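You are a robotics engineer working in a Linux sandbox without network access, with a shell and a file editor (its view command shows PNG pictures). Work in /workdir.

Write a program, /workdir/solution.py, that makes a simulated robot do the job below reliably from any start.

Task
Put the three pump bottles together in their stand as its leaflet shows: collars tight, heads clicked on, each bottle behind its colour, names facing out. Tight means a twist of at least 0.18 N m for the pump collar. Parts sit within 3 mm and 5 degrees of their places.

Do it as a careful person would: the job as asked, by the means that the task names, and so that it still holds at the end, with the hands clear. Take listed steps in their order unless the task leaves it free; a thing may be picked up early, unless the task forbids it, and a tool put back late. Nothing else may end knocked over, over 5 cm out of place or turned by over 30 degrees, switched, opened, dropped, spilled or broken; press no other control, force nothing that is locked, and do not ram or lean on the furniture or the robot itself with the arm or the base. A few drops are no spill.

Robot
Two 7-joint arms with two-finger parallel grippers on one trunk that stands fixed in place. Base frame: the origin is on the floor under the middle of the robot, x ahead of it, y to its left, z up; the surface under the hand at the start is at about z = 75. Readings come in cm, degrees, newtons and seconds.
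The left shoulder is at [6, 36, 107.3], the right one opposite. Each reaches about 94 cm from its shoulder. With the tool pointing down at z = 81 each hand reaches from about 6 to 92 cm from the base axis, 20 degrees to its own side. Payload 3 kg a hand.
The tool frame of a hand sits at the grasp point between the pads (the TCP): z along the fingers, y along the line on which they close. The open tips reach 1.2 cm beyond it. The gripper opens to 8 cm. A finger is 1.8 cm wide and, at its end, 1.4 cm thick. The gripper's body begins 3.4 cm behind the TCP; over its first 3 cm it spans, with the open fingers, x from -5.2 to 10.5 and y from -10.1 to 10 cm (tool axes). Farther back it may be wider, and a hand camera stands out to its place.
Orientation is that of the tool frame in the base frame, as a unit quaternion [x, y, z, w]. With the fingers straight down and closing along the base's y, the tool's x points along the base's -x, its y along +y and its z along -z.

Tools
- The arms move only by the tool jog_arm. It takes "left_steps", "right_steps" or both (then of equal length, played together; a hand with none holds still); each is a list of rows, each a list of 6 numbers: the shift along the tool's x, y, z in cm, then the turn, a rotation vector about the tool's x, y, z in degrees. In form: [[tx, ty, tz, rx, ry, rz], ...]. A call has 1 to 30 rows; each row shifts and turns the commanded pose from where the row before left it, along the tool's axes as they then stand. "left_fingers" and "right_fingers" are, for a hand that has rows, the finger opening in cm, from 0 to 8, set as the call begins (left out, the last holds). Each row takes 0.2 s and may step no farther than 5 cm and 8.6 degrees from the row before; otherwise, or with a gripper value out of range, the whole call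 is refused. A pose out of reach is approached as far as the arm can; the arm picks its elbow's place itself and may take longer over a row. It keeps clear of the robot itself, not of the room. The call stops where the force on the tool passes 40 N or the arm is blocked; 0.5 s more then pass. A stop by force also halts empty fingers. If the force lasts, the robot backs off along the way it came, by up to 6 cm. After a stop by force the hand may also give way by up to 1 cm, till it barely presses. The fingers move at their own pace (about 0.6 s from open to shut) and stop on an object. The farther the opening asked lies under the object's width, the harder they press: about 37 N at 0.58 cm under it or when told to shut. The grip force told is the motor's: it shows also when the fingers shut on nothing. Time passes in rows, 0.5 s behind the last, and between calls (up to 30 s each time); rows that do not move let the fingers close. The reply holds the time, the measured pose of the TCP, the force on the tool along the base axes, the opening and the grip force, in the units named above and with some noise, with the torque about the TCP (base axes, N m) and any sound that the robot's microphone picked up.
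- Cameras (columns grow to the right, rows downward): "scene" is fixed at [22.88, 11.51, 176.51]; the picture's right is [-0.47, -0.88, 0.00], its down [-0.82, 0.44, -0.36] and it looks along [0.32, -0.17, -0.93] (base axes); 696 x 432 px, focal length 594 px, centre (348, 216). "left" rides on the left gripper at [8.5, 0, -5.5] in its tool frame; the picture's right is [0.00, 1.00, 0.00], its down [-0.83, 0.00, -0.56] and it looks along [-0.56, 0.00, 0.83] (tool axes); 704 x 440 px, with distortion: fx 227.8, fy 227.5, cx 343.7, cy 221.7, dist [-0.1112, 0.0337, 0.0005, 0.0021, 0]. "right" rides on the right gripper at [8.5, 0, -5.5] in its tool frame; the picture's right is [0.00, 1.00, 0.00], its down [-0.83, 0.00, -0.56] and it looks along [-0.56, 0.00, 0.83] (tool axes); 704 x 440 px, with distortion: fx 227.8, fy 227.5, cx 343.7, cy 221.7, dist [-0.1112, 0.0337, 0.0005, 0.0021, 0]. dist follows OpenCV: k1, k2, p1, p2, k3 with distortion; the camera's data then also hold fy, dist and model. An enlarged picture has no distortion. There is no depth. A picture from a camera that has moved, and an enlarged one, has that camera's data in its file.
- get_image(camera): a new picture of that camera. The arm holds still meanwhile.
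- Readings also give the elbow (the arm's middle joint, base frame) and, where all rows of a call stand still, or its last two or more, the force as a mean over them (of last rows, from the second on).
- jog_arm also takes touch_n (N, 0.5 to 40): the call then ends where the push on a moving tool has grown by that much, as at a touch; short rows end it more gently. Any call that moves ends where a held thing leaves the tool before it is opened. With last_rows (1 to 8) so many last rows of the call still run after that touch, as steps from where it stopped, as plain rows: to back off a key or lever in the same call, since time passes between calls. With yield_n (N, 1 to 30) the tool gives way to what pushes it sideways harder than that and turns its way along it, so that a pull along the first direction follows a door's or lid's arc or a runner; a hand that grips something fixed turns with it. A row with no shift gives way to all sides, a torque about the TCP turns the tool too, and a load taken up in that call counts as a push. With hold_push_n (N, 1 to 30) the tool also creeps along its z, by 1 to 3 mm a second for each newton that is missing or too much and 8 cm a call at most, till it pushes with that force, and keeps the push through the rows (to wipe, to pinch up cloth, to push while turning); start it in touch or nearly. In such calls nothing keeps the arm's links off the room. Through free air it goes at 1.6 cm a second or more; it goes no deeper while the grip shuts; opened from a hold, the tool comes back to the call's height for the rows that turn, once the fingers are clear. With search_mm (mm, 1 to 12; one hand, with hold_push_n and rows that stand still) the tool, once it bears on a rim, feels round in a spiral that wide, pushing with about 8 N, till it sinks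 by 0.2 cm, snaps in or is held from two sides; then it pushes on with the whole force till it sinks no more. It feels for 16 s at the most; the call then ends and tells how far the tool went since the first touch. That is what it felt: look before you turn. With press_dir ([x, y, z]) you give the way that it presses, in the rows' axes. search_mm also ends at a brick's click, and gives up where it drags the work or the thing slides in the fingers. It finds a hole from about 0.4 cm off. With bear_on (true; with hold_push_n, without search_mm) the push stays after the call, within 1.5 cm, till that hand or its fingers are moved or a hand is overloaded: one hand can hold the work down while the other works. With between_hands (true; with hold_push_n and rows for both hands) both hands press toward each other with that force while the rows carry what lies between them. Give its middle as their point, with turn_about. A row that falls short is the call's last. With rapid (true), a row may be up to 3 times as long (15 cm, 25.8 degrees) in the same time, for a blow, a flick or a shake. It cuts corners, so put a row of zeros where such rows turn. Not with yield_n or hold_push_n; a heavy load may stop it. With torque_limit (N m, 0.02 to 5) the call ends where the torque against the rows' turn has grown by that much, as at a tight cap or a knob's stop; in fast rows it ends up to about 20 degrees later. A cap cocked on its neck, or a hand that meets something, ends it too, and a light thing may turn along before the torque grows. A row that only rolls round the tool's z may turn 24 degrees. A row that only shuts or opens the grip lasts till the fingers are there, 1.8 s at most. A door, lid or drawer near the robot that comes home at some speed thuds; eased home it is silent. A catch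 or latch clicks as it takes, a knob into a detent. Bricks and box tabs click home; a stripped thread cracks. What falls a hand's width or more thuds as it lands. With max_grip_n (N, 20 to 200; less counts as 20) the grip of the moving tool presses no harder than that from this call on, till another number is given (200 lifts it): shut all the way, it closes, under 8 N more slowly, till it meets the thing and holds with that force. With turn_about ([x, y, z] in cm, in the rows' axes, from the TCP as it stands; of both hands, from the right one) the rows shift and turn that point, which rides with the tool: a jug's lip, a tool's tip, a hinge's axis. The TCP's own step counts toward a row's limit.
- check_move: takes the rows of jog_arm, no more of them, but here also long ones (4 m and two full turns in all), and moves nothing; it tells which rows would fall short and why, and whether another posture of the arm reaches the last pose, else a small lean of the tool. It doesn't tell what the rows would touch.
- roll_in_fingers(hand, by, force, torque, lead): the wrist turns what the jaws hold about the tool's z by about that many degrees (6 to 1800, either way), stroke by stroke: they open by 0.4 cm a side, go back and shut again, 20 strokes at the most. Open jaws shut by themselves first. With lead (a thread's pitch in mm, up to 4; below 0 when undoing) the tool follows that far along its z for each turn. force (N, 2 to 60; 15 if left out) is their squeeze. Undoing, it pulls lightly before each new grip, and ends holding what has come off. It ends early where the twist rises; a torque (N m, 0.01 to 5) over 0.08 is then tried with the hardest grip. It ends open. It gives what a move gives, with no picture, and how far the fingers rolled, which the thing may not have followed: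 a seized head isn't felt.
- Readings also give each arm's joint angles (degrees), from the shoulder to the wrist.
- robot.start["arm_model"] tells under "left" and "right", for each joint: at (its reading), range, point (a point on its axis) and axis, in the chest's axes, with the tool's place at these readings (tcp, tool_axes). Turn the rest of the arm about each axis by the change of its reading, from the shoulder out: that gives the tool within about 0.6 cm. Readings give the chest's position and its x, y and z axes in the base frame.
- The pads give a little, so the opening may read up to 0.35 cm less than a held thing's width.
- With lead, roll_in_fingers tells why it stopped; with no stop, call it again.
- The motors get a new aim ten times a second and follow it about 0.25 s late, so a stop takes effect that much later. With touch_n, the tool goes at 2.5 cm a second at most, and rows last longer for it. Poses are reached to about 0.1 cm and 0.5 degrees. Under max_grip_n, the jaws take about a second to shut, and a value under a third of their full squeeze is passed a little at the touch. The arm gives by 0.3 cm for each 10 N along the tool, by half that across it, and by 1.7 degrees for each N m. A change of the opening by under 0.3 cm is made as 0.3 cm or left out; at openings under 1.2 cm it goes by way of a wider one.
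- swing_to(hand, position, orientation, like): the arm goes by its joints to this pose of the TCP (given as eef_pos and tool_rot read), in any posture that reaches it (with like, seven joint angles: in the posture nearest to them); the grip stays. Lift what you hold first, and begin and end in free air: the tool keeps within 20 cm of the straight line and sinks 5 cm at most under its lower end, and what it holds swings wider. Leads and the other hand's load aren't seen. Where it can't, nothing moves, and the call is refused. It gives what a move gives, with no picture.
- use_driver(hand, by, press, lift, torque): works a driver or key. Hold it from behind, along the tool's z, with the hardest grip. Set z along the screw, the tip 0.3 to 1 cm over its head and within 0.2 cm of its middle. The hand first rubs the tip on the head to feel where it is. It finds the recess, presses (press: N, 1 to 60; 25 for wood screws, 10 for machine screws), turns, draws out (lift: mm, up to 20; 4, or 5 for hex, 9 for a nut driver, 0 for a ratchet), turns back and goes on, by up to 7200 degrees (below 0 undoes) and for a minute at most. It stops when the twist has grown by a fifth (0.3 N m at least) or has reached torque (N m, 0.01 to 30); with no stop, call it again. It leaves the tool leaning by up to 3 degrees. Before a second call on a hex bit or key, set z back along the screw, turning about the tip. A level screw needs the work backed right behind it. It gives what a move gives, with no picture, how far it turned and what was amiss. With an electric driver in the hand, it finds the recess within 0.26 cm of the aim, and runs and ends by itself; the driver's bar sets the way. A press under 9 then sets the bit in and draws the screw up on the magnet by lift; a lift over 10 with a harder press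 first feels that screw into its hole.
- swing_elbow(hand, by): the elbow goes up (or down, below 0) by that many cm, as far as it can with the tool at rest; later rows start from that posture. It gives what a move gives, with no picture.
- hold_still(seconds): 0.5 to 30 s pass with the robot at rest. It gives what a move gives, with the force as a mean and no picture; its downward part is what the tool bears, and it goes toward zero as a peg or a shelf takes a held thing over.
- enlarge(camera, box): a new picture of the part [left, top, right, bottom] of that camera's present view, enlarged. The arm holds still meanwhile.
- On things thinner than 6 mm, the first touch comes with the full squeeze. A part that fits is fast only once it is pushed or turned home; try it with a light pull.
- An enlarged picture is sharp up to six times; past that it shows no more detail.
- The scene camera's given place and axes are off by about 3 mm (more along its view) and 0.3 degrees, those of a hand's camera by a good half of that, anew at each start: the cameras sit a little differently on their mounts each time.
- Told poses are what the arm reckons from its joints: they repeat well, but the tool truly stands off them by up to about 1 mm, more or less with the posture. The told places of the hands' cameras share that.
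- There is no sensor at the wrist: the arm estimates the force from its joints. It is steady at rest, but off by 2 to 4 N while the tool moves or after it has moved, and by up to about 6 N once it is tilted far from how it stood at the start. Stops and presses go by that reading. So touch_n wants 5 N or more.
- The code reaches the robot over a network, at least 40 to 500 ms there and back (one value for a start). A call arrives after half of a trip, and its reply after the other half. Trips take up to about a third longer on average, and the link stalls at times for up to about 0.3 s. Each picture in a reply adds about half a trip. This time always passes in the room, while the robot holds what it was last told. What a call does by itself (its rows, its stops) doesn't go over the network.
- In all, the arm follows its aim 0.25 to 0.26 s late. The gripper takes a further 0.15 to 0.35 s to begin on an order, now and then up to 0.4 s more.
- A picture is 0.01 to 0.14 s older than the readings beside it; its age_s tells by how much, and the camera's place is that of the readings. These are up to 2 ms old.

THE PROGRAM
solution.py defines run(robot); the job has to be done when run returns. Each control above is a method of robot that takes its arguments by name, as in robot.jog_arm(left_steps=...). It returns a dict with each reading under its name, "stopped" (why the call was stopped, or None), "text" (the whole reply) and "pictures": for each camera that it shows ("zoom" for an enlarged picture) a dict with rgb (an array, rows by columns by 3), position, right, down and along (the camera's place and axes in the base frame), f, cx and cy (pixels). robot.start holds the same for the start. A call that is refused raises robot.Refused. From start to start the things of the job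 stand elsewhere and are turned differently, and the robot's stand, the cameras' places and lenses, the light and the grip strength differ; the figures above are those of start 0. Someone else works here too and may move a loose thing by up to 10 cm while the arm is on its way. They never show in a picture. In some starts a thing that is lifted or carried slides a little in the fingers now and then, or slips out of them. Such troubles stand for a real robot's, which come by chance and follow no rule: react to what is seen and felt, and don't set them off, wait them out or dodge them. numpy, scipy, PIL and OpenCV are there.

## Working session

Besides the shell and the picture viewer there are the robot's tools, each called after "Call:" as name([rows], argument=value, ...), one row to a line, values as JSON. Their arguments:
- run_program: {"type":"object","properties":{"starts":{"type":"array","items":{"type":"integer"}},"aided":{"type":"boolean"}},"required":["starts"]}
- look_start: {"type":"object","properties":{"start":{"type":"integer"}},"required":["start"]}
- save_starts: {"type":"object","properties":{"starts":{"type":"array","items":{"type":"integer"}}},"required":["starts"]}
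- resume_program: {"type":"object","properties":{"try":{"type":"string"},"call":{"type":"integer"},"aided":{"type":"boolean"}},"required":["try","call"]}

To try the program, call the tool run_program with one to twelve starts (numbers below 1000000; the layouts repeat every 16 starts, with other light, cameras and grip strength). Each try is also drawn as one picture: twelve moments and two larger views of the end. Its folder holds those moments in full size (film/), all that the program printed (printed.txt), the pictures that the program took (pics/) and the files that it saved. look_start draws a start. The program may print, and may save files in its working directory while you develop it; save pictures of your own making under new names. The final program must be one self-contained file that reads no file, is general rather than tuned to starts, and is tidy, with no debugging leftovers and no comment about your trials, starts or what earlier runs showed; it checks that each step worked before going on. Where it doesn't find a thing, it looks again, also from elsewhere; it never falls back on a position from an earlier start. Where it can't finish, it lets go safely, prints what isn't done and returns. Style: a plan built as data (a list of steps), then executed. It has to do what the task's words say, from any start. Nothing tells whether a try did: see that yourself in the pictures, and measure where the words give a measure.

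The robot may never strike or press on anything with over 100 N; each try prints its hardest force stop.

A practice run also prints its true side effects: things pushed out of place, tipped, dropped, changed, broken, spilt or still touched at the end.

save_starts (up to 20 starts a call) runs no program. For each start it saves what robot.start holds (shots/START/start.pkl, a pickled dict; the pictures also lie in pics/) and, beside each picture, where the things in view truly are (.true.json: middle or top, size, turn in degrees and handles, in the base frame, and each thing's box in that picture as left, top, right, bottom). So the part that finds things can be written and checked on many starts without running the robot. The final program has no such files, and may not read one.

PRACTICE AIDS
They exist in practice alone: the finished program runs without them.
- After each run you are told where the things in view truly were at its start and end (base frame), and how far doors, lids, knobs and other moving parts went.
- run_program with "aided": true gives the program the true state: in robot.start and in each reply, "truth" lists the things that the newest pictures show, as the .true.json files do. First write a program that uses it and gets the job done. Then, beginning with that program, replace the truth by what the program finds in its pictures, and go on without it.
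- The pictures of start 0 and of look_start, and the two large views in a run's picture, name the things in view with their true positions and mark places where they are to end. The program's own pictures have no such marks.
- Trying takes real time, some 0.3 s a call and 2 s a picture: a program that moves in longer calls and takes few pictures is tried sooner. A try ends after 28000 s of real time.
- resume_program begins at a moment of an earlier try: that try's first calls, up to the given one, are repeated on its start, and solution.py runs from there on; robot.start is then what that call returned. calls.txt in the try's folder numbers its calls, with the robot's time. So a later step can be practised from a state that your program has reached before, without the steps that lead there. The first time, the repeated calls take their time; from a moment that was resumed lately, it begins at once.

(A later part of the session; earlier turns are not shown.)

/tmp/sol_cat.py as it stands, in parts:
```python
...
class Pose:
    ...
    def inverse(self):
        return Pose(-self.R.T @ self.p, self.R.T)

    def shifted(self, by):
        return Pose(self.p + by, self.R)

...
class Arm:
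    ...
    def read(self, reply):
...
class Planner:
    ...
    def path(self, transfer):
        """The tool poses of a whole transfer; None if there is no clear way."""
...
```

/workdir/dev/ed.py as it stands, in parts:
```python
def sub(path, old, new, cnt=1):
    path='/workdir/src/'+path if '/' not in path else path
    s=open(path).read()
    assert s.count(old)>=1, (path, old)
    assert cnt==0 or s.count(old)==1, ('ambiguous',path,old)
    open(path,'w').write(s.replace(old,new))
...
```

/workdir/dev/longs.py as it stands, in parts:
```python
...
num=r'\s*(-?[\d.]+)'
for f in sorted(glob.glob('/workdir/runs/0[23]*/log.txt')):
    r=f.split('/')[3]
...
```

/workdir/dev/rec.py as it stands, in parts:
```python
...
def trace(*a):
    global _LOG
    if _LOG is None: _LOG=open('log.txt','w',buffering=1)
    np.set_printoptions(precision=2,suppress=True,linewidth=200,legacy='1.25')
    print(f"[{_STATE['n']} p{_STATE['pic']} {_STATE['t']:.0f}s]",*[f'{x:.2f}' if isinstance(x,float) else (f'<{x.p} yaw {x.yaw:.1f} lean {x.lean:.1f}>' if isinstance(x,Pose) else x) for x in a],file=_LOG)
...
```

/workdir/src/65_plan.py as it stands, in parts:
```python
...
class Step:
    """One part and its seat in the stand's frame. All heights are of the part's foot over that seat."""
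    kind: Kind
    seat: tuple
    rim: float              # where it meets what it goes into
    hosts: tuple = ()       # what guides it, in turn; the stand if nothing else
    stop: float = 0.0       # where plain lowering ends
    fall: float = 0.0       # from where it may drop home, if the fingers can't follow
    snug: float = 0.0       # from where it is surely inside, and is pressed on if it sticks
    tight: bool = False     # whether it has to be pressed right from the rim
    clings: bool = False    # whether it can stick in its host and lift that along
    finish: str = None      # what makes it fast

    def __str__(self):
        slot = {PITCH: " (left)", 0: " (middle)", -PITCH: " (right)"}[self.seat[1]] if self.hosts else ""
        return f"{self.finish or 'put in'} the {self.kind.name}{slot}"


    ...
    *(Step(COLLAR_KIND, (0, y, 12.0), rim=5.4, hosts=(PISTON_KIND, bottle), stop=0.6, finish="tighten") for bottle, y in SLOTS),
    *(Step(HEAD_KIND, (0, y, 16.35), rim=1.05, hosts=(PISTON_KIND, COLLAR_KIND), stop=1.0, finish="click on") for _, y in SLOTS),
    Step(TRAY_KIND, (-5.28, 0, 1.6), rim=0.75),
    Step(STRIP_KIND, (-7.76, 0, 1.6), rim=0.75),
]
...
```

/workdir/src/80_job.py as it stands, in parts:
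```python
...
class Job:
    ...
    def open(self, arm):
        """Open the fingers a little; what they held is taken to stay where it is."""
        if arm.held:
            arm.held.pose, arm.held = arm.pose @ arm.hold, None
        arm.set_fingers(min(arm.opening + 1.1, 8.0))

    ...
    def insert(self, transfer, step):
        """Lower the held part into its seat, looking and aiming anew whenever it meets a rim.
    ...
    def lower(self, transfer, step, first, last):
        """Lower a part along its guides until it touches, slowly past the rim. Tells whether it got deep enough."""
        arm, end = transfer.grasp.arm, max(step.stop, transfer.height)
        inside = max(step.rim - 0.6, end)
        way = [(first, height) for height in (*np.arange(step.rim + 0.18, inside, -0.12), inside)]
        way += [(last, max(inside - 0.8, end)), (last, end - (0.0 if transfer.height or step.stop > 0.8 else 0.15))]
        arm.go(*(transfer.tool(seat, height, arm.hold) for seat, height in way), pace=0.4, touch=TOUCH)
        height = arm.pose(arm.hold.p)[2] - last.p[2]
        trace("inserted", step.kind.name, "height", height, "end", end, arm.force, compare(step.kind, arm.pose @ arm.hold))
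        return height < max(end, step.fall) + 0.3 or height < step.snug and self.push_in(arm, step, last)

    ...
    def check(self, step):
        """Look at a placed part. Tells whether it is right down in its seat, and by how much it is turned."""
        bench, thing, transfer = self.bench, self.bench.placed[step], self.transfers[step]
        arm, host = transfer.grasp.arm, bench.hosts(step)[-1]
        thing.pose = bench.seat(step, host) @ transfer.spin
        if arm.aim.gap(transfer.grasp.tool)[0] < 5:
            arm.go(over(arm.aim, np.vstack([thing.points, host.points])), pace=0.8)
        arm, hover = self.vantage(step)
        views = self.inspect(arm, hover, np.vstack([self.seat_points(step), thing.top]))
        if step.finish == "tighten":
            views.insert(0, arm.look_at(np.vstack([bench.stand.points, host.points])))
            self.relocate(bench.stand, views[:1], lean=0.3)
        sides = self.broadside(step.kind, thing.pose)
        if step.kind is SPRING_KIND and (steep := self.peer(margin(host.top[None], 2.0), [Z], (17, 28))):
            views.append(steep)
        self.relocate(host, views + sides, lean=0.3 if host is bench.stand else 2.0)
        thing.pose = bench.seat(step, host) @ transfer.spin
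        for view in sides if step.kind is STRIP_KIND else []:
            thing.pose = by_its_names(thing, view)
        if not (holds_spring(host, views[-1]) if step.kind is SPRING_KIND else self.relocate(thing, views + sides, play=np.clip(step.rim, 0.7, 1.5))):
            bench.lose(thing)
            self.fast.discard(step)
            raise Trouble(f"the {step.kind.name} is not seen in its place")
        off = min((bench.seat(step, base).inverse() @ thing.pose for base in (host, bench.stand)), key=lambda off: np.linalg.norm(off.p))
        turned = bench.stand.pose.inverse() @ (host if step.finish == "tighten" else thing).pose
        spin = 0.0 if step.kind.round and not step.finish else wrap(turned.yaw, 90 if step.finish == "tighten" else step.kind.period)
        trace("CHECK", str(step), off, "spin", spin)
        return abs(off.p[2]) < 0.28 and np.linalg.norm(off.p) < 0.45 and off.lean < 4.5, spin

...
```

```bash
cd /workdir && grep -H -A1 -E "CHECK click.*<\[ *\S+ +\S+ +0\.(1[5-9]|[2-9])" runs/028*/log.txt runs/030*/log.txt | grep -v "^--" | sed 's/\/log.txt//' | cut -c6-140; for r in 134 136 142; do grep -B3 -A4 "TROUBLE tighten" runs/030_start$r/log.txt | grep -v " route " | cut -c1-200; grep "found collar" runs/030_start$r/log.txt | cut -c1-200; done
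```

```text
028_start113:[919 p146 1614s] CHECK click on the head (left) <[0.12 0.03 0.18] yaw 0.1 lean 1.2> spin 0.07
028_start113-[919 p146 1614s] STEP click on the head (middle)
028_start113:[979 p154 1705s] CHECK click on the head (middle) <[ 0.02 -0.01  0.26] yaw -0.6 lean 0.5> spin -0.57
028_start113-[979 p154 1705s] STEP click on the head (right)
028_start113:[1038 p162 1792s] CHECK click on the head (right) <[-0.01  0.01  0.38] yaw -0.3 lean 0.8> spin -0.29
028_start113-[1039 p162 1792s] route right [[79.5, -16.4, 98.9]] 0
028_start113:[1079 p166 1854s] CHECK click on the head (right) <[-0.04 -0.02  0.32] yaw 0.0 lean 0.5> spin 0.01
028_start113-[1080 p166 1854s] route right [[79.6, -16.3, 98.8]] 0
028_start113:[1123 p170 1920s] CHECK click on the head (right) <[-0.01 -0.02  0.31] yaw 0.3 lean 0.5> spin 0.29
028_start113-[1124 p170 1920s] route right [[79.7, -16.4, 98.8]] 0
028_start113:[1164 p174 1981s] CHECK click on the head (right) <[-0.   -0.01  0.29] yaw 0.3 lean 0.7> spin 0.27
028_start113-[1164 p174 1981s] STEP put in the drip tray
028_start114:[1051 p177 1452s] CHECK click on the head (right) <[-0.07 -0.    0.19] yaw -0.1 lean 0.7> spin -0.08
028_start114-[1051 p177 1452s] STEP put in the drip tray
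028_start115:[1093 p191 1393s] CHECK click on the head (right) <[0.04 0.   0.15] yaw -0.0 lean 0.3> spin -0.04
028_start115-[1093 p191 1393s] STEP put in the drip tray
028_start116:[999 p162 1321s] CHECK click on the head (right) <[0.02 0.06 0.35] yaw 0.0 lean 0.1> spin 0.00
028_start116-[1000 p162 1321s] route right [[79.7, -21.3, 98.9]] 0
028_start119:[1029 p167 1621s] CHECK click on the head (right) <[0.01 0.08 0.22] yaw -0.3 lean 0.3> spin -0.34
028_start119-[1029 p167 1621s] STEP put in the drip tray
028_start121:[1003 p162 1289s] CHECK click on the head (right) <[-0.01 -0.01  0.22] yaw -0.2 lean 0.3> spin -0.22
028_start121-[1003 p162 1289s] STEP put in the drip tray
028_start127:[911 p146 1259s] CHECK click on the head (left) <[-0.01  0.04  0.24] yaw 0.2 lean 0.4> spin 0.16
028_start127-[911 p146 1259s] STEP click on the head (middle)
028_start127:[970 p154 1332s] CHECK click on the head (middle) <[-0.01  0.    0.35] yaw 0.2 lean 0.2> spin 0.16
028_start127-[971 p154 1332s] route right [[58.7, -4.0, 99.3], [52.5, -4.1, 99.3], [52.5, -4.1, 99.0]] -180
028_start127:[1015 p158 1392s] CHECK click on the head (middle) <[0.04 0.01 0.28] yaw 0.1 lean 0.2> spin 0.08
028_start127-[1015 p158 1392s] STEP click on the head (right)
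028_start127:[1100 p169 1501s] CHECK click on the head (right) <[-0.01  0.01  0.3 ] yaw 0.1 lean 0.3> spin 0.13
028_start127-[1100 p169 1501s] STEP put in the drip tray
030_start131:[882 p146 1168s] CHECK click on the head (left) <[ 0.05 -0.07  0.2 ] yaw -0.2 lean 0.3> spin -0.19
030_start131-[882 p146 1168s] STEP click on the head (middle)
[840 p134 1056s] relocated collar <[ 66.99 -31.51  76.23] yaw -0.0 lean 0.6> moved [ 0.02 -0.05  0.02] 0 0.17 
[840 p134 1056s] relocated collar <[ 66.93 -31.5   75.83] yaw 0.0 lean 1.2> moved [-0.04 -0.05 -0.37] 0.30 0.17 
[840 p134 1056s] TROUBLE tighten the collar (right) the collar is not where it was
[840 p134 1056s] STEP tighten the collar (right)
[26 p12 24s] found collar [(0.68, [65.0, -22.1, 76.2], 0), (0.68, [66.9, -16.4, 76.2], 0), (0.65, [67.0, -31.5, 76.2], 0), (0.27, [58.2, -21.9, 76.2], 0)]
[858 p142 1076s] found collar [(0.49, [74.9, -35.4, 76.2], 0), (0.06, [44.6, -8.4, 77.0], 93)]
[640 p116 709s] relocated collar <[ 61.99 -26.52  76.18] yaw 0.0 lean 0.2> moved [ 0.03 -0.04 -0.1 ] 0 0.08 
[640 p116 709s] relocated collar <[ 62.03 -26.48  76.  ] yaw 0.0 lean 0.3> moved [ 0.07  0.   -0.28] 0.30 0.09 
[640 p116 709s] TROUBLE tighten the collar (left) the collar is not where it was
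[640 p116 709s] STEP tighten the collar (left)
[26 p12 26s] found collar [(0.65, [63.3, -32.6, 76.3], 0), (0.63, [62.0, -26.5, 76.3], 0), (0.62, [63.3, -39.6, 76.3], 0), (0.29, [53.4, -26.3, 76.2], 0)]
[658 p124 731s] found collar [(0.61, [67.2, -27.1, 76.3], 0), (0.0, [82.0, 27.9, 77.8], 176)]
[655 p123 692s] relocated collar <[ 56.95 -16.52  76.14] yaw -0.0 lean 0.3> moved [ 0.04 -0.07 -0.06] 0 0.07 
[655 p123 692s] relocated collar <[ 57.   -16.5   75.96] yaw 0.0 lean 0.5> moved [ 0.09 -0.05 -0.24] 0.30 0.07 
[655 p123 692s] TROUBLE tighten the collar (left) the collar is not where it was
[655 p123 692s] STEP tighten the collar (left)
[26 p12 25s] found collar [(0.63, [56.9, -16.4, 76.2], 0), (0.63, [57.0, -24.0, 76.2], 0), (0.59, [58.2, -32.7, 76.2], 0), (0.3, [50.1, -16.9, 76.2], 0)]
[673 p131 713s] found collar [(0.66, [49.8, -11.8, 76.2], 0), (0.05, [34.7, 28.2, 77.2], 95)]
```

```bash
cd /workdir && awk '/STEP put in the spring \(right/{f=1} /STEP put in the piston/{f=0} f' runs/030_start137/log.txt | grep -v -E " route | settled " | cut -c1-220; grep "found spring" runs/030_start137/log.txt | head -3| cut -c1-220; echo;  awk '/STEP put in the drip/{f=1} /STEP put in the name/{f=0} f' runs/030_start143/log.txt | grep -v -E " route | settled " | cut -c1-220; grep "found drip" runs/030_start143/log.txt | head -3| cut -c1-220
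```

```text
[392 p86 472s] STEP put in the spring (right)
[392 p86 472s] TROUBLE put in the spring (right) no spring was found
[392 p86 472s] STEP put in the spring (right)
[409 p94 492s] found spring [(0.25, [46.2, 28.1, 75.3], 51), (0.05, [35.5, 9.2, 75.5], 62)]
[426 p102 526s] found stand [(0.36, [63.7, -14.0, 76.3], 1), (0.09, [58.4, -4.9, 76.1], 1)]
[426 p102 526s] found spring [(0.22, [46.3, 28.0, 75.5], 52), (0.07, [35.3, 12.2, 75.5], 60)]
[428 p102 542s] transfer spring <[46.28 28.01 75.49] yaw -89.4 lean 52.2> left cost 1.30 open 2.84 height 2.30
[438 p104 551s] relocated spring <[46.41 27.33 74.92] yaw -89.4 lean 48.0> moved [ 0.13 -0.68 -0.58] 0.30 0.74 
[438 p104 551s] TROUBLE put in the spring (right) there is no room to take the spring
[438 p104 551s] STEP put in the spring (right)
[473 p120 600s] found stand [(0.37, [63.6, -14.2, 76.3], 1), (0.1, [58.4, -22.1, 76.1], 1)]
[473 p120 600s] found spring [(0.22, [46.2, 28.2, 75.8], 57), (0.08, [35.4, 11.6, 75.3], 33)]
[475 p120 617s] transfer spring <[46.17 28.15 75.81] yaw -87.6 lean 57.3> right cost 1.30 open 2.84 height 2.40
[483 p122 627s] relocated spring <[46.3  27.92 75.61] yaw -87.6 lean 53.9> moved [ 0.12 -0.23 -0.2 ] 0.30 0.80 
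[489 p122 634s] gripped spring 1.19 [ 0.6 -1.2  2.4]
[500 p126 644s] hold spring kept [-0.04 -0.07  0.07] 2.11 slid [ 0.17 -0.01 -0.45] 0.12 [0.91 0.98] 
[500 p126 644s] relocated chamber <[ 63.77 -21.53  77.99] yaw -0.1 lean 0.1> moved [ 0.18 -0.01  0.11] 0 0.91 
[504 p126 651s] stop right stopped in row 10 (right hand): the force on the tool changed by as much as was asked; the [ 64.46 -21.42  93.45] for [ 64.37 -21.44  92.15] [ 1.3 -0.5  0.8]
[504 p126 651s] inserted spring height 3.70 end 2.40 [ 1.3 -0.5  0.8] 
[506 p127 653s] back_out 0.88 0.34
[506 p127 653s] TROUBLE put in the spring (right) the spring would not go in
[506 p127 653s] STEP put in the spring (right)
[509 p128 657s] hold spring kept [-0.02 -0.02  0.03] 0.53 slid [ 0.21  0.   -0.49] 0.15 [0.91 0.94] 
[544 p140 699s] short left [ 41.75  51.88 110.45] for [ 42.  52. 110.] 0.36 [ -4.3 -30.6 -17.3 142.5  -9.9  67.2 -15.4]
[552 p144 713s] found stand [(0.35, [63.6, -14.2, 76.3], 1), (0.09, [63.8, -5.6, 76.3], 0)]
[552 p144 713s] found spring [(0.48, [51.3, -5.5, 76.9], 90), (0.07, [35.4, 12.3, 75.6], 62)]
[554 p144 727s] transfer spring <[51.3  -5.51 76.88] yaw 146.4 lean 90.0> left cost 2.70 open 2.84 height 2.50
[564 p146 737s] relocated spring <[51.41 -5.51 76.74] yaw 145.4 lean 89.4> moved [ 0.11 -0.   -0.14] 0 1.00 
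[570 p146 744s] gripped spring 1.12 [-0.1 -0.6  1.3]
[581 p150 756s] hold spring kept [-0.03 -0.02  0.02] 0.39 slid [-0.26 -0.02  0.2 ] 0.44 [0.98 0.98] 
[581 p150 756s] relocated chamber <[ 63.71 -21.55  78.03] yaw -0.1 lean 0.1> moved [-0.06 -0.03  0.05] 0 0.92 
[588 p150 766s] inserted spring height 2.47 end 2.50 [ 0.9 -1.4  5.1] 
[603 p153 782s] relocated chamber <[ 63.62 -21.54  77.89] yaw -0.1 lean 0.2> moved [-0.08  0.02 -0.14] 0 0.95 
[603 p153 782s] sunk 4.77 [2.11 1.73 1.46 1.31] 1.65 22.22
[603 p153 782s] CHECK put in the spring (right) <[ 0. -0. -0.] yaw 15.0 lean 0.0> spin 0.00
[26 p12 25s] found spring [(0.65, [46.5, 14.3, 76.3], 0), (0.57, [60.5, 11.6, 76.3], 0), (0.1, [44.0, 12.2, 76.8], 90), (0.09, [44.0, 4.0, 76.8], 90)]
[43 p20 82s] found spring [(0.07, [35.3, 16.6, 75.3], 34), (0.07, [35.4, 15.8, 75.5], 61)]
[409 p94 492s] found spring [(0.25, [46.2, 28.1, 75.3], 51), (0.05, [35.5, 9.2, 75.5], 62)]

[1080 p175 1832s] STEP put in the drip tray
[1080 p175 1832s] blockers drip tray []
[1080 p175 1832s] TROUBLE put in the drip tray neither hand can take the drip tray
[1080 p175 1832s] STEP put in the drip tray
[1097 p183 1859s] found stand [(0.36, [58.7, -4.1, 76.4], 1), (0.12, [54.5, -6.8, 76.3], 1)]
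[1097 p183 1859s] found drip tray [(0.51, [32.6, -6.8, 75.0], 1), (0.29, [69.0, 11.4, 75.1], 0)]
[1099 p183 1869s] stage drip tray <[32.61 -6.81 74.96] yaw -0.5 lean 0.0> to <[41.97 -4.11 76.3 ] yaw -0.0 lean 0.0> right 3.50
[1111 p186 1885s] relocated drip tray <[32.65 -6.7  74.99] yaw -0.7 lean 0.7> moved [0.04 0.11 0.02] 0 0.98 
[1116 p186 1893s] gripped drip tray 0.24 [ 0.4  0.9 -0.1]
[1121 p187 1899s] hold drip tray kept [-0.13  0.02  0.08] 0.92 slid [-0.22  0.01  0.15] 0.57 [0.93 0.94] 
[1126 p187 1907s] transfer drip tray <[41.98 -4.11 76.3 ] yaw 0.0 lean 0.0> right cost 0.00 open 1.30 height 0.00
[1140 p190 1924s] relocated drip tray <[41.87 -4.17 76.13] yaw -0.5 lean 0.5> moved [-0.11 -0.07 -0.17] 0 0.96 
[1148 p190 1937s] gripped drip tray 0.24 [ 0.7  1.4 -1.7]
[1160 p194 1956s] hold drip tray kept [-0.   -0.03 -0.01] 0.36 slid [-0.08 -0.05 -0.01] 0.40 [0.97 0.97] 
[1160 p194 1956s] relocated stand <[58.81 -4.11 76.21] yaw 0.0 lean 0.3> moved [ 0.06 -0.08  0.09] 0 0.94 
[1164 p194 1967s] inserted drip tray height -0.02 end 0.00 [ 0.5 -0.2  3.7] 
[1179 p197 1990s] relocated stand <[58.82 -4.1  76.17] yaw -0.2 lean 0.6> moved [ 0.01  0.01 -0.04] 0 0.94 
[1179 p197 1990s] relocated drip tray <[53.63 -4.07 77.59] yaw 180.0 lean 1.4> moved [ 0.11  0.   -0.13] 0.75 0.95 
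[1179 p197 1990s] CHECK put in the drip tray <[ 0.11  0.01 -0.13] yaw -179.9 lean 0.9> spin 0.11
[26 p12 39s] found drip tray [(0.39, [69.2, -11.8, 75.1], 0), (0.36, [33.1, -6.5, 75.0], 0)]
[1097 p183 1859s] found drip tray [(0.51, [32.6, -6.8, 75.0], 1), (0.29, [69.0, 11.4, 75.1], 0)]
```

```bash
cd /workdir && cat dev/x_tray.py; grep -n "resum" -i dev/rec.py | head
```

```text
# only bottles, tray and strip; the pumps are imagined as obstacles
_furn=Bench.furniture
def _f2(s):
    if len(s.placed)<3: return _furn(s)
    return _furn(s)+[(st.kind.shape,s.seat(st)) for st in PLAN if st.kind in(COLLAR_KIND,HEAD_KIND,PISTON_KIND)]
Bench.furniture=_f2
_work=Job.work
Job.work=lambda s,plan:_work(s,PLAN[:3]+PLAN[-2:])
```

```bash
cd /workdir && python3 - <<'E'
import sys; sys.path.insert(0,'dev')
from ed import *
sub('src/65_plan.py','''    tight: bool = False ''','''    draw: float = 0.0       # how far it is drawn toward the hand once that end is in, to get its far end off the rim
    proud: float = 0.28     # how high it may seem to sit and yet be down
    tight: bool = False ''')
sub('src/65_plan.py','''stop=1.0, finish="click on")''','''stop=1.0, proud=0.38, finish="click on")''')
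sub('src/65_plan.py','''(-5.28, 0, 1.6), rim=0.75)''','''(-5.28, 0, 1.6), rim=0.75, draw=0.3)''')
sub('src/65_plan.py','''(-7.76, 0, 1.6), rim=0.75)''','''(-7.76, 0, 1.6), rim=0.75, draw=0.3)''')
sub('src/80_job.py','''        inside = max(step.rim - 0.6, end)
''','''        inside, last = max(step.rim - 0.6, end), last.shifted(math.copysign(step.draw, last.inverse()(arm.aim.p)[1]) * last.R[:, 1])
''')
sub('src/80_job.py','''        return abs(off.p[2]) < 0.28 and np.linalg.norm(off.p) < 0.45 and off.lean < 4.5, spin''','''        higher_end = off.p[2] + abs(off.R[2, 1]) * step.kind.shape.high[1]
        return higher_end < step.proud and np.linalg.norm(off.p) < 0.45 and off.lean < 4.5, spin''')
sub('src/80_job.py','''        trace("CHECK", str(step), off, "spin", spin)''','''        trace("CHECK", str(step), off, "spin", spin, "end", off.p[2] + abs(off.R[2, 1]) * step.kind.shape.high[1])''')
E
cat > dev/x_long.py <<'E'
exec(open('/workdir/dev/x_tray.py').read()) if False else None
E
cat dev/x_tray.py > dev/x_long.py; cat >> dev/x_long.py <<'E'
# spoil the aim along the part: away from the hand
_lower=Job.lower
def _l3(s,transfer,step,first,last):
    if step.draw:
        arm=transfer.grasp.arm; by=-math.copysign(0.2,last.inverse()(arm.aim.p)[1])*last.R[:,1]
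        first,last=first.shifted(by),last.shifted(by); trace('SPOILED',by)
    return _lower(s,transfer,step,first,last)
Job.lower=_l3
E
./build.sh dev/x_long.py; grep -n "x_tray\|def _state\|def trace" dev/rec.py
```

```text
2187 solution.py
20:def trace(*a):
76:def _state(job,tag):
```

Call:
run_program(starts=[131,141,112,138], aided=true)

```text
start 131: the program ran to its end; ended at 894 s after 651 calls; force stops 0; side effects: none; picture: runs/031_start131/film.png
truly, at the start (base frame, cm): refill bottle middle [66.0, 13.5, 82.4], turned -90.0 degrees; pump chamber middle [66.0, -21.5, 82.5], turned -90.0 degrees; pump spring middle [56.3, 35.4, 77.7], turned -175.0 degrees; pump piston middle [50.6, 9.5, 78.3], turned 105.0 degrees; refill bottle middle [66.0, 21.9, 82.4], turned -86.0 degrees; pump chamber middle [66.0, -29.0, 82.5], turned -90.0 degrees; pump spring middle [39.9, 9.1, 77.7], turned -2.0 degrees; pump piston middle [60.1, 25.3, 78.3], turned 126.0 degrees; refill bottle middle [66.0, 30.3, 82.4], turned -93.0 degrees; pump chamber middle [66.0, -36.5, 82.5], turned -90.0 degrees; pump spring middle [53.7, 29.3, 77.7], turned -38.0 degrees; pump piston middle [38.5, 14.8, 77.1], turned -13.0 degrees; drip tray middle [44.0, -5.6, 77.0], turned -50.0 degrees; name strip middle [43.5, 21.0, 77.6], turned -90.0 degrees; pump collar middle [57.0, -21.5, 77.6], turned -90.0 degrees; pump head middle [47.1, -21.5, 77.2], turned -90.0 degrees
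truly, at the end (base frame, cm): refill bottle middle [63.6, 3.4, 83.2], turned -90.0 degrees; pump chamber middle [66.0, -21.5, 82.5], turned -90.0 degrees; pump spring middle [56.3, 35.4, 77.7], turned -175.0 degrees; pump piston middle [50.6, 9.5, 78.3], turned 105.0 degrees; refill bottle middle [63.6, -4.0, 83.2], turned -90.0 degrees; pump chamber middle [66.0, -29.0, 82.5], turned -90.0 degrees; pump spring middle [39.9, 9.1, 77.7], turned -2.0 degrees; pump piston middle [60.1, 25.3, 78.3], turned 126.0 degrees; refill bottle middle [63.7, -11.5, 83.2], turned -91.0 degrees; pump chamber middle [66.0, -36.5, 82.5], turned -90.0 degrees; pump spring middle [53.7, 29.3, 77.7], turned -38.0 degrees; pump piston middle [38.5, 14.8, 77.1], turned -13.0 degrees; drip tray middle [58.4, -3.9, 78.6], turned -90.0 degrees; name strip middle [41.6, 22.3, 76.9], turned -90.0 degrees; pump collar middle [57.0, -21.5, 77.6], turned -90.0 degrees; pump head middle [47.1, -21.5, 77.2], turned -90.0 degrees
put in the name strip: the left arm stopped: stopped in row 3 (left hand): the held thing left the tool; the commanded pose is now the measured one
put in the name strip: the left arm stopped: stopped in row 3 (left hand): the held thing left the tool; the commanded pose is now the measured one
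put in the name strip: the left arm stopped: stopped in row 4 (left hand): the held thing left the tool; the commanded pose is now the measured one
put in the name strip: neither hand can take the name strip
put in the name strip: neither hand can take the name strip
put in the name strip: neither hand can take the name strip
put in the name strip: neither hand can take the name strip
put in the name strip: neither hand can take the name strip
Not done: put in the chamber (left), put in the chamber (middle), put in the chamber (right), put in the spring (left), put in the spring (middle), put in the spring (right), put in the piston (left), put in the piston (middle), put in the piston (right), tighten the collar (left), tighten the collar (middle), tighten the collar (right), click on the head (left), click on the head (middle), click on the head (right), put in the name strip

start 141: the program ran to its end; ended at 757 s after 451 calls; force stops 0; side effects: none; picture: runs/031_start141/film.png
truly, at the start (base frame, cm): refill bottle middle [61.0, 13.5, 82.4], turned -90.0 degrees; pump chamber middle [61.0, -21.5, 82.5], turned -90.0 degrees; pump spring middle [65.1, -3.2, 77.7], turned 73.0 degrees; pump piston middle [49.0, 20.6, 78.3], turned -130.0 degrees; refill bottle middle [61.0, 21.9, 82.4], turned -86.0 degrees; pump chamber middle [61.0, -29.0, 82.5], turned -90.0 degrees; pump spring middle [35.6, 5.5, 77.7], turned 75.0 degrees; pump piston middle [54.4, 12.3, 78.3], turned -154.0 degrees; refill bottle middle [61.0, 30.3, 82.4], turned -93.0 degrees; pump chamber middle [61.0, -36.5, 82.5], turned -90.0 degrees; pump spring middle [36.0, 20.1, 77.7], turned -66.0 degrees; pump piston middle [44.7, 35.5, 78.3], turned -123.0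 degrees; drip tray middle [40.7, -6.6, 77.0], turned -118.0 degrees; name strip middle [38.5, 21.0, 77.6], turned -90.0 degrees; pump collar middle [52.0, -21.5, 77.6], turned -90.0 degrees; pump head middle [42.1, -21.5, 77.2], turned -90.0 degrees
truly, at the end (base frame, cm): refill bottle middle [58.7, 3.3, 83.2], turned -90.0 degrees; pump chamber middle [61.0, -21.5, 82.5], turned -90.0 degrees; pump spring middle [44.4, -13.9, 77.7], turned 72.0 degrees; pump piston middle [49.0, 20.6, 78.3], turned -130.0 degrees; refill bottle middle [58.7, -3.9, 83.2], turned -90.0 degrees; pump chamber middle [61.0, -29.0, 82.5], turned -90.0 degrees; pump spring middle [35.6, 5.5, 77.7], turned 75.0 degrees; pump piston middle [54.4, 12.3, 78.3], turned -154.0 degrees; refill bottle middle [58.7, -11.4, 83.2], turned -91.0 degrees; pump chamber middle [61.0, -36.5, 82.5], turned -90.0 degrees; pump spring middle [36.0, 20.1, 77.7], turned -66.0 degrees; pump piston middle [44.7, 35.5, 78.3], turned -123.0 degrees; drip tray middle [40.7, -6.6, 77.0], turned -118.0 degrees; name strip middle [38.5, 21.0, 77.6], turned -90.0 degrees; pump collar middle [52.0, -21.5, 77.6], turned -90.0 degrees; pump head middle [42.1, -21.5, 77.2], turned -90.0 degrees
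put in the cream bottle: the left arm stopped: stopped in row 4 (left hand): the held thing left the tool; the commanded pose is now the measured one
put in the drip tray: neither hand can take the drip tray
put in the drip tray: neither hand can take the drip tray
put in the drip tray: neither hand can take the drip tray
put in the drip tray: neither hand can take the drip tray
put in the drip tray: neither hand can take the drip tray
put in the drip tray: neither hand can take the drip tray
put in the drip tray: neither hand can take the drip tray
put in the drip tray: neither hand can take the drip tray
Not done: put in the chamber (left), put in the chamber (middle), put in the chamber (right), put in the spring (left), put in the spring (middle), put in the spring (right), put in the piston (left), put in the piston (middle), put in the piston (right), tighten the collar (left), tighten the collar (middle), tighten the collar (right), click on the head (left), click on the head (middle), click on the head (right), put in the drip tray, put in the name strip

start 112: the program ran to its end; ended at 652 s after 414 calls; force stops 0; side effects: none; picture: runs/031_start112/film.png
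truly, at the start (base frame, cm): refill bottle middle [66.0, 8.5, 82.4], turned -90.0 degrees; pump chamber middle [66.0, -26.5, 82.5], turned -90.0 degrees; pump spring middle [51.9, 2.8, 77.7], turned -165.0 degrees; pump piston middle [56.8, 5.5, 78.3], turned -48.0 degrees; refill bottle middle [66.0, 16.9, 82.4], turned -86.0 degrees; pump chamber middle [66.0, -34.0, 82.5], turned -90.0 degrees; pump spring middle [41.2, 20.8, 77.7], turned 23.0 degrees; pump piston middle [40.6, 17.7, 78.3], turned -146.0 degrees; refill bottle middle [65.5, 26.5, 82.4], turned -82.0 degrees; pump chamber middle [66.0, -41.5, 82.5], turned -90.0 degrees; pump spring middle [60.6, 16.4, 77.7], turned 20.0 degrees; pump piston middle [48.1, 5.2, 78.3], turned -31.0 degrees; drip tray middle [46.5, -10.5, 77.0], turned -54.0 degrees; name strip middle [43.5, 16.0, 77.6], turned -90.0 degrees; pump collar middle [57.0, -26.5, 77.6], turned -90.0 degrees; pump head middle [47.1, -26.5, 77.2], turned -90.0 degrees
truly, at the end (base frame, cm): refill bottle middle [63.7, -1.6, 83.2], turned -90.0 degrees; pump chamber middle [66.0, -26.5, 82.5], turned -90.0 degrees; pump spring middle [51.9, 2.8, 77.7], turned -165.0 degrees; pump piston middle [56.8, 5.5, 78.3], turned -48.0 degrees; refill bottle middle [63.7, -9.1, 83.2], turned -90.0 degrees; pump chamber middle [66.0, -34.0, 82.5], turned -90.0 degrees; pump spring middle [41.2, 20.8, 77.7], turned 23.0 degrees; pump piston middle [40.6, 17.7, 78.3], turned -146.0 degrees; refill bottle middle [63.7, -16.5, 83.2], turned -91.0 degrees; pump chamber middle [66.0, -41.5, 82.5], turned -90.0 degrees; pump spring middle [60.6, 16.4, 77.7], turned 20.0 degrees; pump piston middle [48.1, 5.2, 78.3], turned -31.0 degrees; drip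 tray middle [46.5, -10.5, 77.0], turned -54.0 degrees; name strip middle [65.2, 18.6, 76.4], turned -90.0 degrees; pump collar middle [57.0, -26.5, 77.6], turned -90.0 degrees; pump head middle [47.1, -26.5, 77.2], turned -90.0 degrees
put in the drip tray: neither hand can take the drip tray
put in the drip tray: neither hand can take the drip tray
put in the drip tray: neither hand can take the drip tray
put in the drip tray: neither hand can take the drip tray
put in the drip tray: neither hand can take the drip tray
put in the drip tray: neither hand can take the drip tray
put in the drip tray: neither hand can take the drip tray
put in the drip tray: neither hand can take the drip tray
Not done: put in the chamber (left), put in the chamber (middle), put in the chamber (right), put in the spring (left), put in the spring (middle), put in the spring (right), put in the piston (left), put in the piston (middle), put in the piston (right), tighten the collar (left), tighten the collar (middle), tighten the collar (right), click on the head (left), click on the head (middle), click on the head (right), put in the drip tray, put in the name strip

start 138: the program ran to its end; ended at 945 s after 461 calls; force stops 0; side effects: none; picture: runs/031_start138/film.png
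truly, at the start (base frame, cm): refill bottle middle [56.0, 13.5, 82.4], turned -90.0 degrees; pump chamber middle [56.0, -21.5, 82.5], turned -90.0 degrees; pump spring middle [30.0, -2.8, 77.7], turned -59.0 degrees; pump piston middle [42.4, 2.3, 78.3], turned 74.0 degrees; refill bottle middle [56.0, 21.9, 82.4], turned -86.0 degrees; pump chamber middle [56.0, -29.0, 82.5], turned -90.0 degrees; pump piston middle [39.4, 7.1, 78.3], turned -103.0 degrees; refill bottle middle [56.0, 30.3, 82.4], turned -93.0 degrees; pump chamber middle [56.0, -36.5, 82.5], turned -90.0 degrees; pump spring middle [37.6, 22.3, 77.7], turned 112.0 degrees; pump piston middle [32.2, 2.3, 78.3], turned 173.0 degrees; drip tray middle [36.0, -4.0, 77.0], turned -90.0 degrees; name strip middle [33.5, 21.0, 77.6], turned -90.0 degrees; pump collar middle [48.5, -22.2, 77.6], turned -16.0 degrees; pump head middle [38.3, -22.2, 77.2], turned -117.0 degrees; pump collar middle [47.0, -29.0, 77.6], turned -90.0 degrees
truly, at the end (base frame, cm): refill bottle middle [53.7, 3.5, 83.2], turned -90.0 degrees; pump chamber middle [56.0, -21.5, 82.5], turned -90.0 degrees; pump spring middle [30.0, -2.8, 77.7], turned -59.0 degrees; pump piston middle [42.4, 2.3, 78.3], turned 74.0 degrees; refill bottle middle [53.7, -4.0, 83.2], turned -90.0 degrees; pump chamber middle [56.0, -29.0, 82.5], turned -90.0 degrees; pump piston middle [39.4, 7.1, 78.3], turned -103.0 degrees; refill bottle middle [53.7, -11.5, 83.2], turned -90.0 degrees; pump chamber middle [56.0, -36.5, 82.5], turned -90.0 degrees; pump spring middle [37.6, 22.3, 77.7], turned 112.0 degrees; pump piston middle [32.2, 2.3, 78.3], turned 173.0 degrees; drip tray middle [57.8, 18.3, 77.0], turned -90.0 degrees; name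 strip middle [33.5, 21.0, 77.6], turned -90.0 degrees; pump collar middle [48.5, -22.2, 77.6], turned -16.0 degrees; pump head middle [38.3, -22.2, 77.2], turned -117.0 degrees; pump collar middle [47.0, -29.0, 77.6], turned -90.0 degrees
put in the drip tray: the drip tray is not where it was
put in the drip tray: neither hand can take the drip tray
put in the drip tray: neither hand can take the drip tray
put in the drip tray: neither hand can take the drip tray
put in the drip tray: neither hand can take the drip tray
put in the drip tray: neither hand can take the drip tray
put in the drip tray: neither hand can take the drip tray
put in the drip tray: neither hand can take the drip tray
Not done: put in the chamber (left), put in the chamber (middle), put in the chamber (right), put in the spring (left), put in the spring (middle), put in the spring (right), put in the piston (left), put in the piston (middle), put in the piston (right), tighten the collar (left), tighten the collar (middle), tighten the collar (right), click on the head (left), click on the head (middle), click on the head (right), put in the drip tray, put in the name strip
```

```bash
cd /workdir && awk '/STEP put in the drip/{f=1} f' runs/031_start131/log.txt | grep -v -E " route | settled |found stand" | cut -c1-250 | head -70
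```

```text
[158 p36 196s] STEP put in the drip tray
[161 p36 205s] stage drip tray <[43.66 -5.65 76.26] yaw 40.7 lean 0.0> to <[44.23 -1.54 76.2 ] yaw 0.1 lean 0.0> right 0.00
[175 p39 218s] relocated drip tray <[44.06 -5.57 75.97] yaw 40.2 lean 1.7> moved [ 0.4   0.08 -0.29] 0 0.94 [vs truth [ 0.04  0.02 -0.18] yaw 40 tilt 0]
[182 p39 226s] gripped drip tray 0.27 [-5.9 -1.9  8.5]
[188 p40 239s] hold drip tray kept [-0.13  0.01  0.09] 0.47 slid [-0.88 -0.01  0.31] 6.43 [0.79 0.96] [vs truth [-0.02  0.26 -0.04] yaw 180 tilt 6]
[192 p40 244s] stop right stopped in row 4 (right hand): the force on the tool changed by as much as was asked; the  [ 45.51 -10.32  78.67] for [ 45.48 -10.34  78.46] [-0.9 -0.5 -2.9]
[197 p40 252s] transfer drip tray <[44.27 -1.53 76.2 ] yaw -180.0 lean 0.0> left cost 0.00 open 1.30 height 0.00
[212 p43 270s] relocated drip tray <[44.21 -1.87 76.12] yaw 179.5 lean 0.5> moved [-0.06 -0.34 -0.08] 0 0.91 [vs truth [-0.09  0.04 -0.03] yaw 180 tilt 0]
[219 p43 278s] gripped drip tray 0.24 [-2.2 -3.9  0.9]
[232 p47 294s] hold drip tray kept [-0.08 -0.02  0.06] 0.44 slid [-0.21 -0.04  0.11] 0.70 [0.97 0.97] [vs truth [-0.03 -0.11  0.02] yaw 0 tilt 2]
[232 p47 294s] relocated stand <[63.66 -4.34 76.19] yaw -0.1 lean 0.6> moved [ 0.21 -0.44  0.1 ] 0 0.95 
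[239 p48 306s] sighted drip tray stand [ 0.08  0.23 -0.01] 0.94 part [ 0.   -0.23 -0.13] 0.67 1.00 [vs truth [ 0.05 -0.14 -0.11] yaw 0 tilt 2]
[242 p48 310s] SPOILED [-0.  -0.2  0. ]
[243 p48 311s] stop left stopped in row 5 (left hand): the force on the tool changed by as much as was asked; the c [57.11  4.57 81.02] for [57.12  4.82 80.06] [ 3.  -0.3  2.3]
[243 p48 311s] inserted drip tray height 0.79 end 0.00 [ 3.  -0.3  2.3] [vs truth [-0.08 -0.36 -0.  ] yaw 0 tilt 0]
[253 p52 318s] hold drip tray kept [-0.02  0.01  0.02] 0.21 slid [-0.16 -0.02  0.07] 1.03 [0.97 0.98] [vs truth [-0.09 -0.37 -0.09] yaw 0 tilt 0]
[253 p52 318s] relocated stand <[63.65 -4.34 76.2 ] yaw -0.2 lean 0.5> moved [-0.    0.    0.01] 0 0.95 
[260 p53 330s] sighted drip tray stand [ 0.01  0.31 -0.02] 0.93 part [0.   0.06 0.02] 0.05 0.98 [vs truth [-0.09 -0.14  0.  ] yaw 0 tilt 0]
[266 p53 336s] SPOILED [-0.  -0.2  0. ]
[267 p53 338s] stop left stopped in row 5 (left hand): the force on the tool changed by as much as was asked; the c [57.13  4.46 81.03] for [57.14  4.79 80.07] [ 2.8 -0.4  2.2]
[267 p53 338s] inserted drip tray height 0.83 end 0.00 [ 2.8 -0.4  2.2] [vs truth [-0.07 -0.34  0.06] yaw 0 tilt 0]
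[277 p57 344s] hold drip tray kept [-0.06  0.    0.05] 0.39 slid [-0.24 -0.02 -0.04] 0.99 [0.97 0.97] [vs truth [-0.1  -0.37 -0.04] yaw 0 tilt 0]
[277 p57 344s] relocated stand <[63.66 -4.32 76.19] yaw -0.1 lean 0.4> moved [ 0.01  0.02 -0.01] 0 0.96 
[284 p58 354s] sighted drip tray stand [ 0.03  0.33 -0.02] 0.93 part [ 0.   -0.03  0.03] 0.12 0.98 [vs truth [-0.08 -0.1  -0.14] yaw 0 tilt 0]
[290 p58 361s] SPOILED [-0.  -0.2  0. ]
[291 p58 364s] stop left stopped in row 10 (left hand): the force on the tool changed by as much as was asked; the  [57.09  4.77 80.27] for [57.13  5.03 80.05] [ 1.3 -2.2 -0.2]
[291 p58 364s] inserted drip tray height 0.11 end 0.00 [ 1.3 -2.2 -0.2] [vs truth [-0.04 -0.37  0.03] yaw 0 tilt 0]
[306 p61 380s] relocated stand <[63.68 -3.96 75.96] yaw -0.1 lean 0.7> moved [ 0.02  0.36 -0.23] 0 0.86 
[306 p61 380s] relocated drip tray <[58.39 -3.85 77.4 ] yaw -0.0 lean 1.3> moved [ 0.01  0.11 -0.1 ] 0.75 0.92 [vs truth [ 0.01  0.05 -0.35] yaw 0 tilt 0]
[306 p61 380s] CHECK put in the drip tray <[ 0.01  0.11 -0.1 ] yaw 0.0 lean 1.8> spin 0.04 end -0.08
[306 p61 380s] STEP put in the name strip
[312 p62 388s] names -1.00 1.72
[313 p62 388s] transfer name strip <[43.16 20.98 76.27] yaw -0.0 lean 0.0> left cost 0.00 open 2.00 height 0.00
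[326 p65 399s] relocated name strip <[43.51 21.03 75.88] yaw -0.0 lean 0.3> moved [ 0.35  0.05 -0.38] 0 0.96 [vs truth [ 0.02  0.02 -0.32] yaw 0 tilt 0]
[334 p65 408s] gripped name strip 0.33 [1.5 1.2 1.6]
[337 p65 410s] stop left stopped in row 3 (left hand): the held thing left the tool; the commanded pose is now the  [43.45 30.34 88.27] for [43.53 30.34 93.95] [1.4 2.  1.5]
[337 p65 410s] TROUBLE put in the name strip the left arm stopped: stopped in row 3 (left hand): the held thing left the tool; the commanded pose is now the measured one
[337 p65 410s] STEP put in the name strip
[356 p73 429s] found name strip [(0.7, [43.2, 21.1, 76.3], 1), (0.0, [33.0, 40.2, 75.8], 102)]
[362 p74 445s] names 1.00 1.75
[363 p74 445s] transfer name strip <[43.2  21.09 76.31] yaw -0.0 lean 0.0> left cost 0.00 open 2.00 height 0.00
[376 p77 456s] relocated name strip <[43.52 21.1  75.87] yaw -0.1 lean 0.3> moved [ 0.32  0.01 -0.44] 0 0.97 [vs truth [ 0.03 -0.   -0.33] yaw 0 tilt 0]
[384 p77 465s] gripped name strip 0.33 [0.7 0.8 3.1]
[385 p77 467s] stop left stopped in row 3 (left hand): the held thing left the tool; the commanded pose is now the  [43.52 30.45 81.86] for [43.55 30.41 81.87] [2.5 0.3 1.9]
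[385 p77 467s] TROUBLE put in the name strip the left arm stopped: stopped in row 3 (left hand): the held thing left the tool; the commanded pose is now the measured one
[385 p77 467s] STEP put in the name strip
[421 p93 518s] found name strip [(0.7, [43.1, 21.5, 76.3], 1), (0.0, [32.9, 42.8, 75.3], 101)]
[426 p94 535s] names -1.00 1.77
[427 p94 535s] transfer name strip <[43.16 21.48 76.32] yaw -0.2 lean 0.0> left cost 0.00 open 2.00 height 0.00
[440 p97 546s] relocated name strip <[43.5  21.47 76.07] yaw -0.2 lean 1.5> moved [ 0.33 -0.01 -0.25] 0 0.90 [vs truth [-0.    0.01 -0.13] yaw 0 tilt 0]
[444 p97 552s] gripped name strip 0.33 [ 0.  -0.7  1. ]
[447 p97 554s] stop left stopped in row 4 (left hand): the held thing left the tool; the commanded pose is now the  [43.54 30.88 89.3 ] for [43.53 30.88 93.92] [ 0.9 -0.5  2.2]
[447 p97 554s] TROUBLE put in the name strip the left arm stopped: stopped in row 4 (left hand): the held thing left the tool; the commanded pose is now the measured one
[447 p97 554s] STEP put in the name strip
[483 p113 605s] found name strip [(0.62, [42.8, 22.3, 77.4], 106), (0.0, [32.9, 42.1, 75.3], 101)]
[488 p114 624s] names -1.00 0.08
[488 p114 624s] blockers name strip []
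[488 p114 624s] TROUBLE put in the name strip neither hand can take the name strip
[488 p114 624s] STEP put in the name strip
[523 p130 676s] found name strip [(0.62, [40.1, 22.3, 76.8], 73), (0.0, [32.9, 42.0, 75.3], 101)]
[528 p131 694s] names -1.00 -0.08
[528 p131 694s] blockers name strip []
[528 p131 694s] TROUBLE put in the name strip neither hand can take the name strip
[528 p131 694s] STEP put in the name strip
[563 p147 746s] found name strip [(0.63, [40.0, 22.3, 76.7], 74), (0.0, [32.9, 42.2, 75.3], 100)]
[568 p148 763s] names -1.00 -0.06
[568 p148 763s] blockers name strip []
[568 p148 763s] TROUBLE put in the name strip neither hand can take the name strip
[568 p148 763s] STEP put in the name strip
[603 p164 810s] found name strip [(0.63, [42.7, 22.3, 77.4], 106), (0.0, [32.9, 42.3, 75.4], 100)]
```

```bash
cd /workdir && for r in 112 141 138; do awk '/STEP put in the drip/{f=1} f' runs/031_start$r/log.txt | grep -v -E " route | settled |found stand" | cut -c1-230 | head -16; echo; done
```

```text
[151 p36 185s] STEP put in the drip tray
[151 p36 185s] blockers drip tray []
[151 p36 185s] TROUBLE put in the drip tray neither hand can take the drip tray
[151 p36 185s] STEP put in the drip tray
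[169 p44 210s] found drip tray [(0.57, [46.5, -10.5, 76.3], 1), (0.22, [73.5, 6.4, 74.9], 1)]
[169 p44 210s] blockers drip tray []
[169 p44 210s] TROUBLE put in the drip tray neither hand can take the drip tray
[169 p44 210s] STEP put in the drip tray
[203 p60 269s] found drip tray [(0.57, [46.3, -10.7, 76.3], 1), (0.29, [48.7, -13.0, 76.8], 23)]
[203 p60 269s] blockers drip tray []
[203 p60 269s] TROUBLE put in the drip tray neither hand can take the drip tray
[203 p60 269s] STEP put in the drip tray
[237 p76 332s] found drip tray [(0.64, [46.6, -10.7, 76.4], 1), (0.22, [73.3, 6.4, 75.0], 0)]
[237 p76 332s] blockers drip tray []
[237 p76 332s] TROUBLE put in the drip tray neither hand can take the drip tray
[237 p76 332s] STEP put in the drip tray

[225 p49 294s] STEP put in the drip tray
[225 p49 294s] blockers drip tray ['head']
[225 p49 294s] TROUBLE put in the drip tray neither hand can take the drip tray
[225 p49 294s] STEP put in the drip tray
[243 p57 320s] found drip tray [(0.63, [40.5, -6.5, 76.2], 1), (0.34, [42.9, -2.1, 76.1], 0)]
[243 p57 320s] blockers drip tray ['head']
[243 p57 320s] TROUBLE put in the drip tray neither hand can take the drip tray
[243 p57 320s] STEP put in the drip tray
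[277 p73 385s] found drip tray [(0.63, [40.4, -6.5, 76.1], 1), (0.31, [43.1, -1.7, 76.1], 1)]
[277 p73 385s] blockers drip tray ['head']
[277 p73 385s] TROUBLE put in the drip tray neither hand can take the drip tray
[277 p73 385s] STEP put in the drip tray
[311 p89 455s] found drip tray [(0.65, [40.5, -6.5, 76.1], 1), (0.34, [43.2, -1.6, 76.2], 1)]
[311 p89 455s] blockers drip tray ['head']
[311 p89 455s] TROUBLE put in the drip tray neither hand can take the drip tray
[311 p89 455s] STEP put in the drip tray

[163 p36 258s] STEP put in the drip tray
[164 p36 258s] stage drip tray <[35.81 -3.96 76.1 ] yaw -0.1 lean 0.0> to <[54.37 23.54 76.26] yaw 0.1 lean 0.0> left 3.50
[181 p39 287s] relocated drip tray <[36.01 -4.01 76.1 ] yaw -0.1 lean 1.0> moved [ 0.2  -0.05  0.  ] 0 0.96 [vs truth [-0.   -0.01 -0.05] yaw 0 tilt 0]
[189 p39 299s] gripped drip tray 0.24 [-0.3  0.   0.4]
[194 p40 308s] hold drip tray kept [-0.13 -0.03  0.15] 1.20 slid [-0.2  -0.01  0.21] 0.78 [0.98 0.99] [vs truth [-0.2  -0.04 -0.1 ] yaw 0 tilt 1]
[203 p40 321s] transfer drip tray <[54.29 23.55 76.26] yaw 0.1 lean 0.0> left cost 0.00 open 1.30 height 0.00
[218 p43 344s] relocated drip tray <[54.44 23.54 76.14] yaw 0.4 lean 0.6> moved [ 0.15 -0.   -0.11] 0 0.23 
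[218 p43 344s] relocated drip tray <[54.48 23.49 76.08] yaw 0.5 lean 0.7> moved [ 0.19 -0.06 -0.17] 0.30 0.21 
[218 p43 344s] TROUBLE put in the drip tray the drip tray is not where it was
[218 p43 344s] STEP put in the drip tray
[236 p51 374s] found drip tray [(0.23, [63.3, 11.4, 75.0], 1), (0.17, [62.3, 0.6, 76.3], 78)]
[253 p59 426s] found drip tray [(0.31, [64.0, -11.6, 75.1], 1), (0.27, [62.5, 11.5, 76.5], 87)]
[253 p59 426s] blockers drip tray []
[253 p59 426s] TROUBLE put in the drip tray neither hand can take the drip tray
[253 p59 426s] STEP put in the drip tray
[287 p75 511s] found drip tray [(0.28, [62.6, 11.3, 76.2], 87), (0.23, [62.4, 6.3, 76.3], 84)]
```

```bash
cd /workdir && ls runs/031_start131 | grep -v jpg; sed -n '334,338p;384,386p;444,448p' runs/031_start131/calls.txt | cut -c1-330; sed -n 1,19p dev/rec.py | cut -c1-200; sed -n 40,75p dev/rec.py | cut -c1-220
```

```text
calls.txt
cases.pkl
film
film.png
log.txt
pics
printed.txt
replies.pkl
solution.py
states.pkl
334 408.0 s jog_arm
335 409.2 s jog_arm
336 409.4 s check_move
337 410.4 s jog_arm
338 411.3 s jog_arm
384 465.3 s jog_arm
385 466.8 s jog_arm
386 467.8 s jog_arm
444 551.6 s jog_arm
445 552.8 s jog_arm
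446 552.9 s check_move
447 554.0 s jog_arm
448 555.2 s jog_arm


# ---- development harness (not part of the final program)
import pickle as _pickle, sys as _sys, time as _time, traceback as _tb
class _Rec:
    def __init__(s,robot):
        s._r=robot; s.start=robot.start; s.Refused=robot.Refused; s._f=open('replies.pkl','wb'); s.n=0; s.truth=robot.start.get('truth'); s._dump('start',{},robot.start)
    def _dump(s,name,kw,r):
        q=dict(r); q['pictures']={k:{a:b for a,b in v.items() if a!='rgb'} for k,v in r.get('pictures',{}).items()}
        _pickle.dump((name,kw,q),s._f); s._f.flush()
    def __getattr__(s,name):
        def call(**kw):
            r=getattr(s._r,name)(**kw); s.n+=1; s._dump(name,kw,r); _STATE['n']=s.n; _STATE['t']=r.get('time_s',_STATE['t'])
            if r.get('truth') is not None: _STATE['truth']=r['truth']
            if name=='enlarge': _STATE['pic']+=1
            return r
        return call
_STATE=dict(n=0,t=0,truth=[],pic=0)
_LOG=None
    for v in views[-2:]:
        im=np.clip(v.rgb[...,::-1]*min(2.5,130/v.rgb.mean()),0,255).astype(np.uint8).copy()
        for shape,pose in items:
            e=edges_of(shape,pose,v,9)
            for p,o in zip(e.pixels,e.outline): cv2.circle(im,tuple((p*16).round().astype(int)),22,(0,0,255) if o else (0,255,0),-1,cv2.LINE_AA,4)
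        ims.append(cv2.resize(im,(704,440)))
    _STATE['k']=_STATE.get('k',0)+1
    cv2.imwrite(f"k{_STATE['k']:03d}_p{_STATE['pic']}_{label.replace(' ','_')}.jpg",np.hstack(ims),[1,80])
_view_init=View.__init__
def _vi(s,picture,camera,screens=()):
    _view_init(s,picture,camera,screens); s.index=picture.get('index',_STATE['pic'])
View.__init__=_vi
def _shape_id(sh):
    for k,v in globals().items():
        if v is sh and k.isupper(): return k
    for k,v in enumerate(FIXTURES):
        if v is sh: return f'FIXTURES[{k}]'
    return f'fingers_at({2*sh.solids[0].points[:,1].min():.1f})'
def _P(p): return None if p is None else (p.p.copy(),p.R.copy())
def _B(bs): return [(_shape_id(s),_P(p)) for s,p in bs]
def _V(vs): return [dict(index=v.index,camera=_P(v.camera),screens=_B(v.screens)) for v in vs]
_CASES=[]
def _case(**k):
    if not _CASES: _CASES.append(open('cases.pkl','wb'))
    k['truth']=_STATE['truth']; k['n']=_STATE['n']; _pickle.dump(k,_CASES[0]); _CASES[0].flush()
_relocate=Job.relocate
def _rl(s,thing,views,**kw):
    _case(what='relocate',kind=thing.kind.name,pose=_P(thing.pose),views=_V(views),others=_B(s.bench.bodies([thing])+s.bench.fixtures()),kw=kw,caller=_sys._getframe(1).f_code.co_name)
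    return _relocate(s,thing,views,**kw)
Job.relocate=_rl
_refit=Job.refit_hold
def _rf(s,arm,view,**k):
    _case(what='hold',kind=arm.held.kind.name,hold=_P(arm.hold),nominal=_P(s.way_back.grasp.hold),tool=_P(arm.pose),mount=_P(arm.mount),views=_V(view),opening=arm.opening,own=True)
    return _refit(s,arm,view,**k)
Job.refit_hold=_rf
_SF=[]
```

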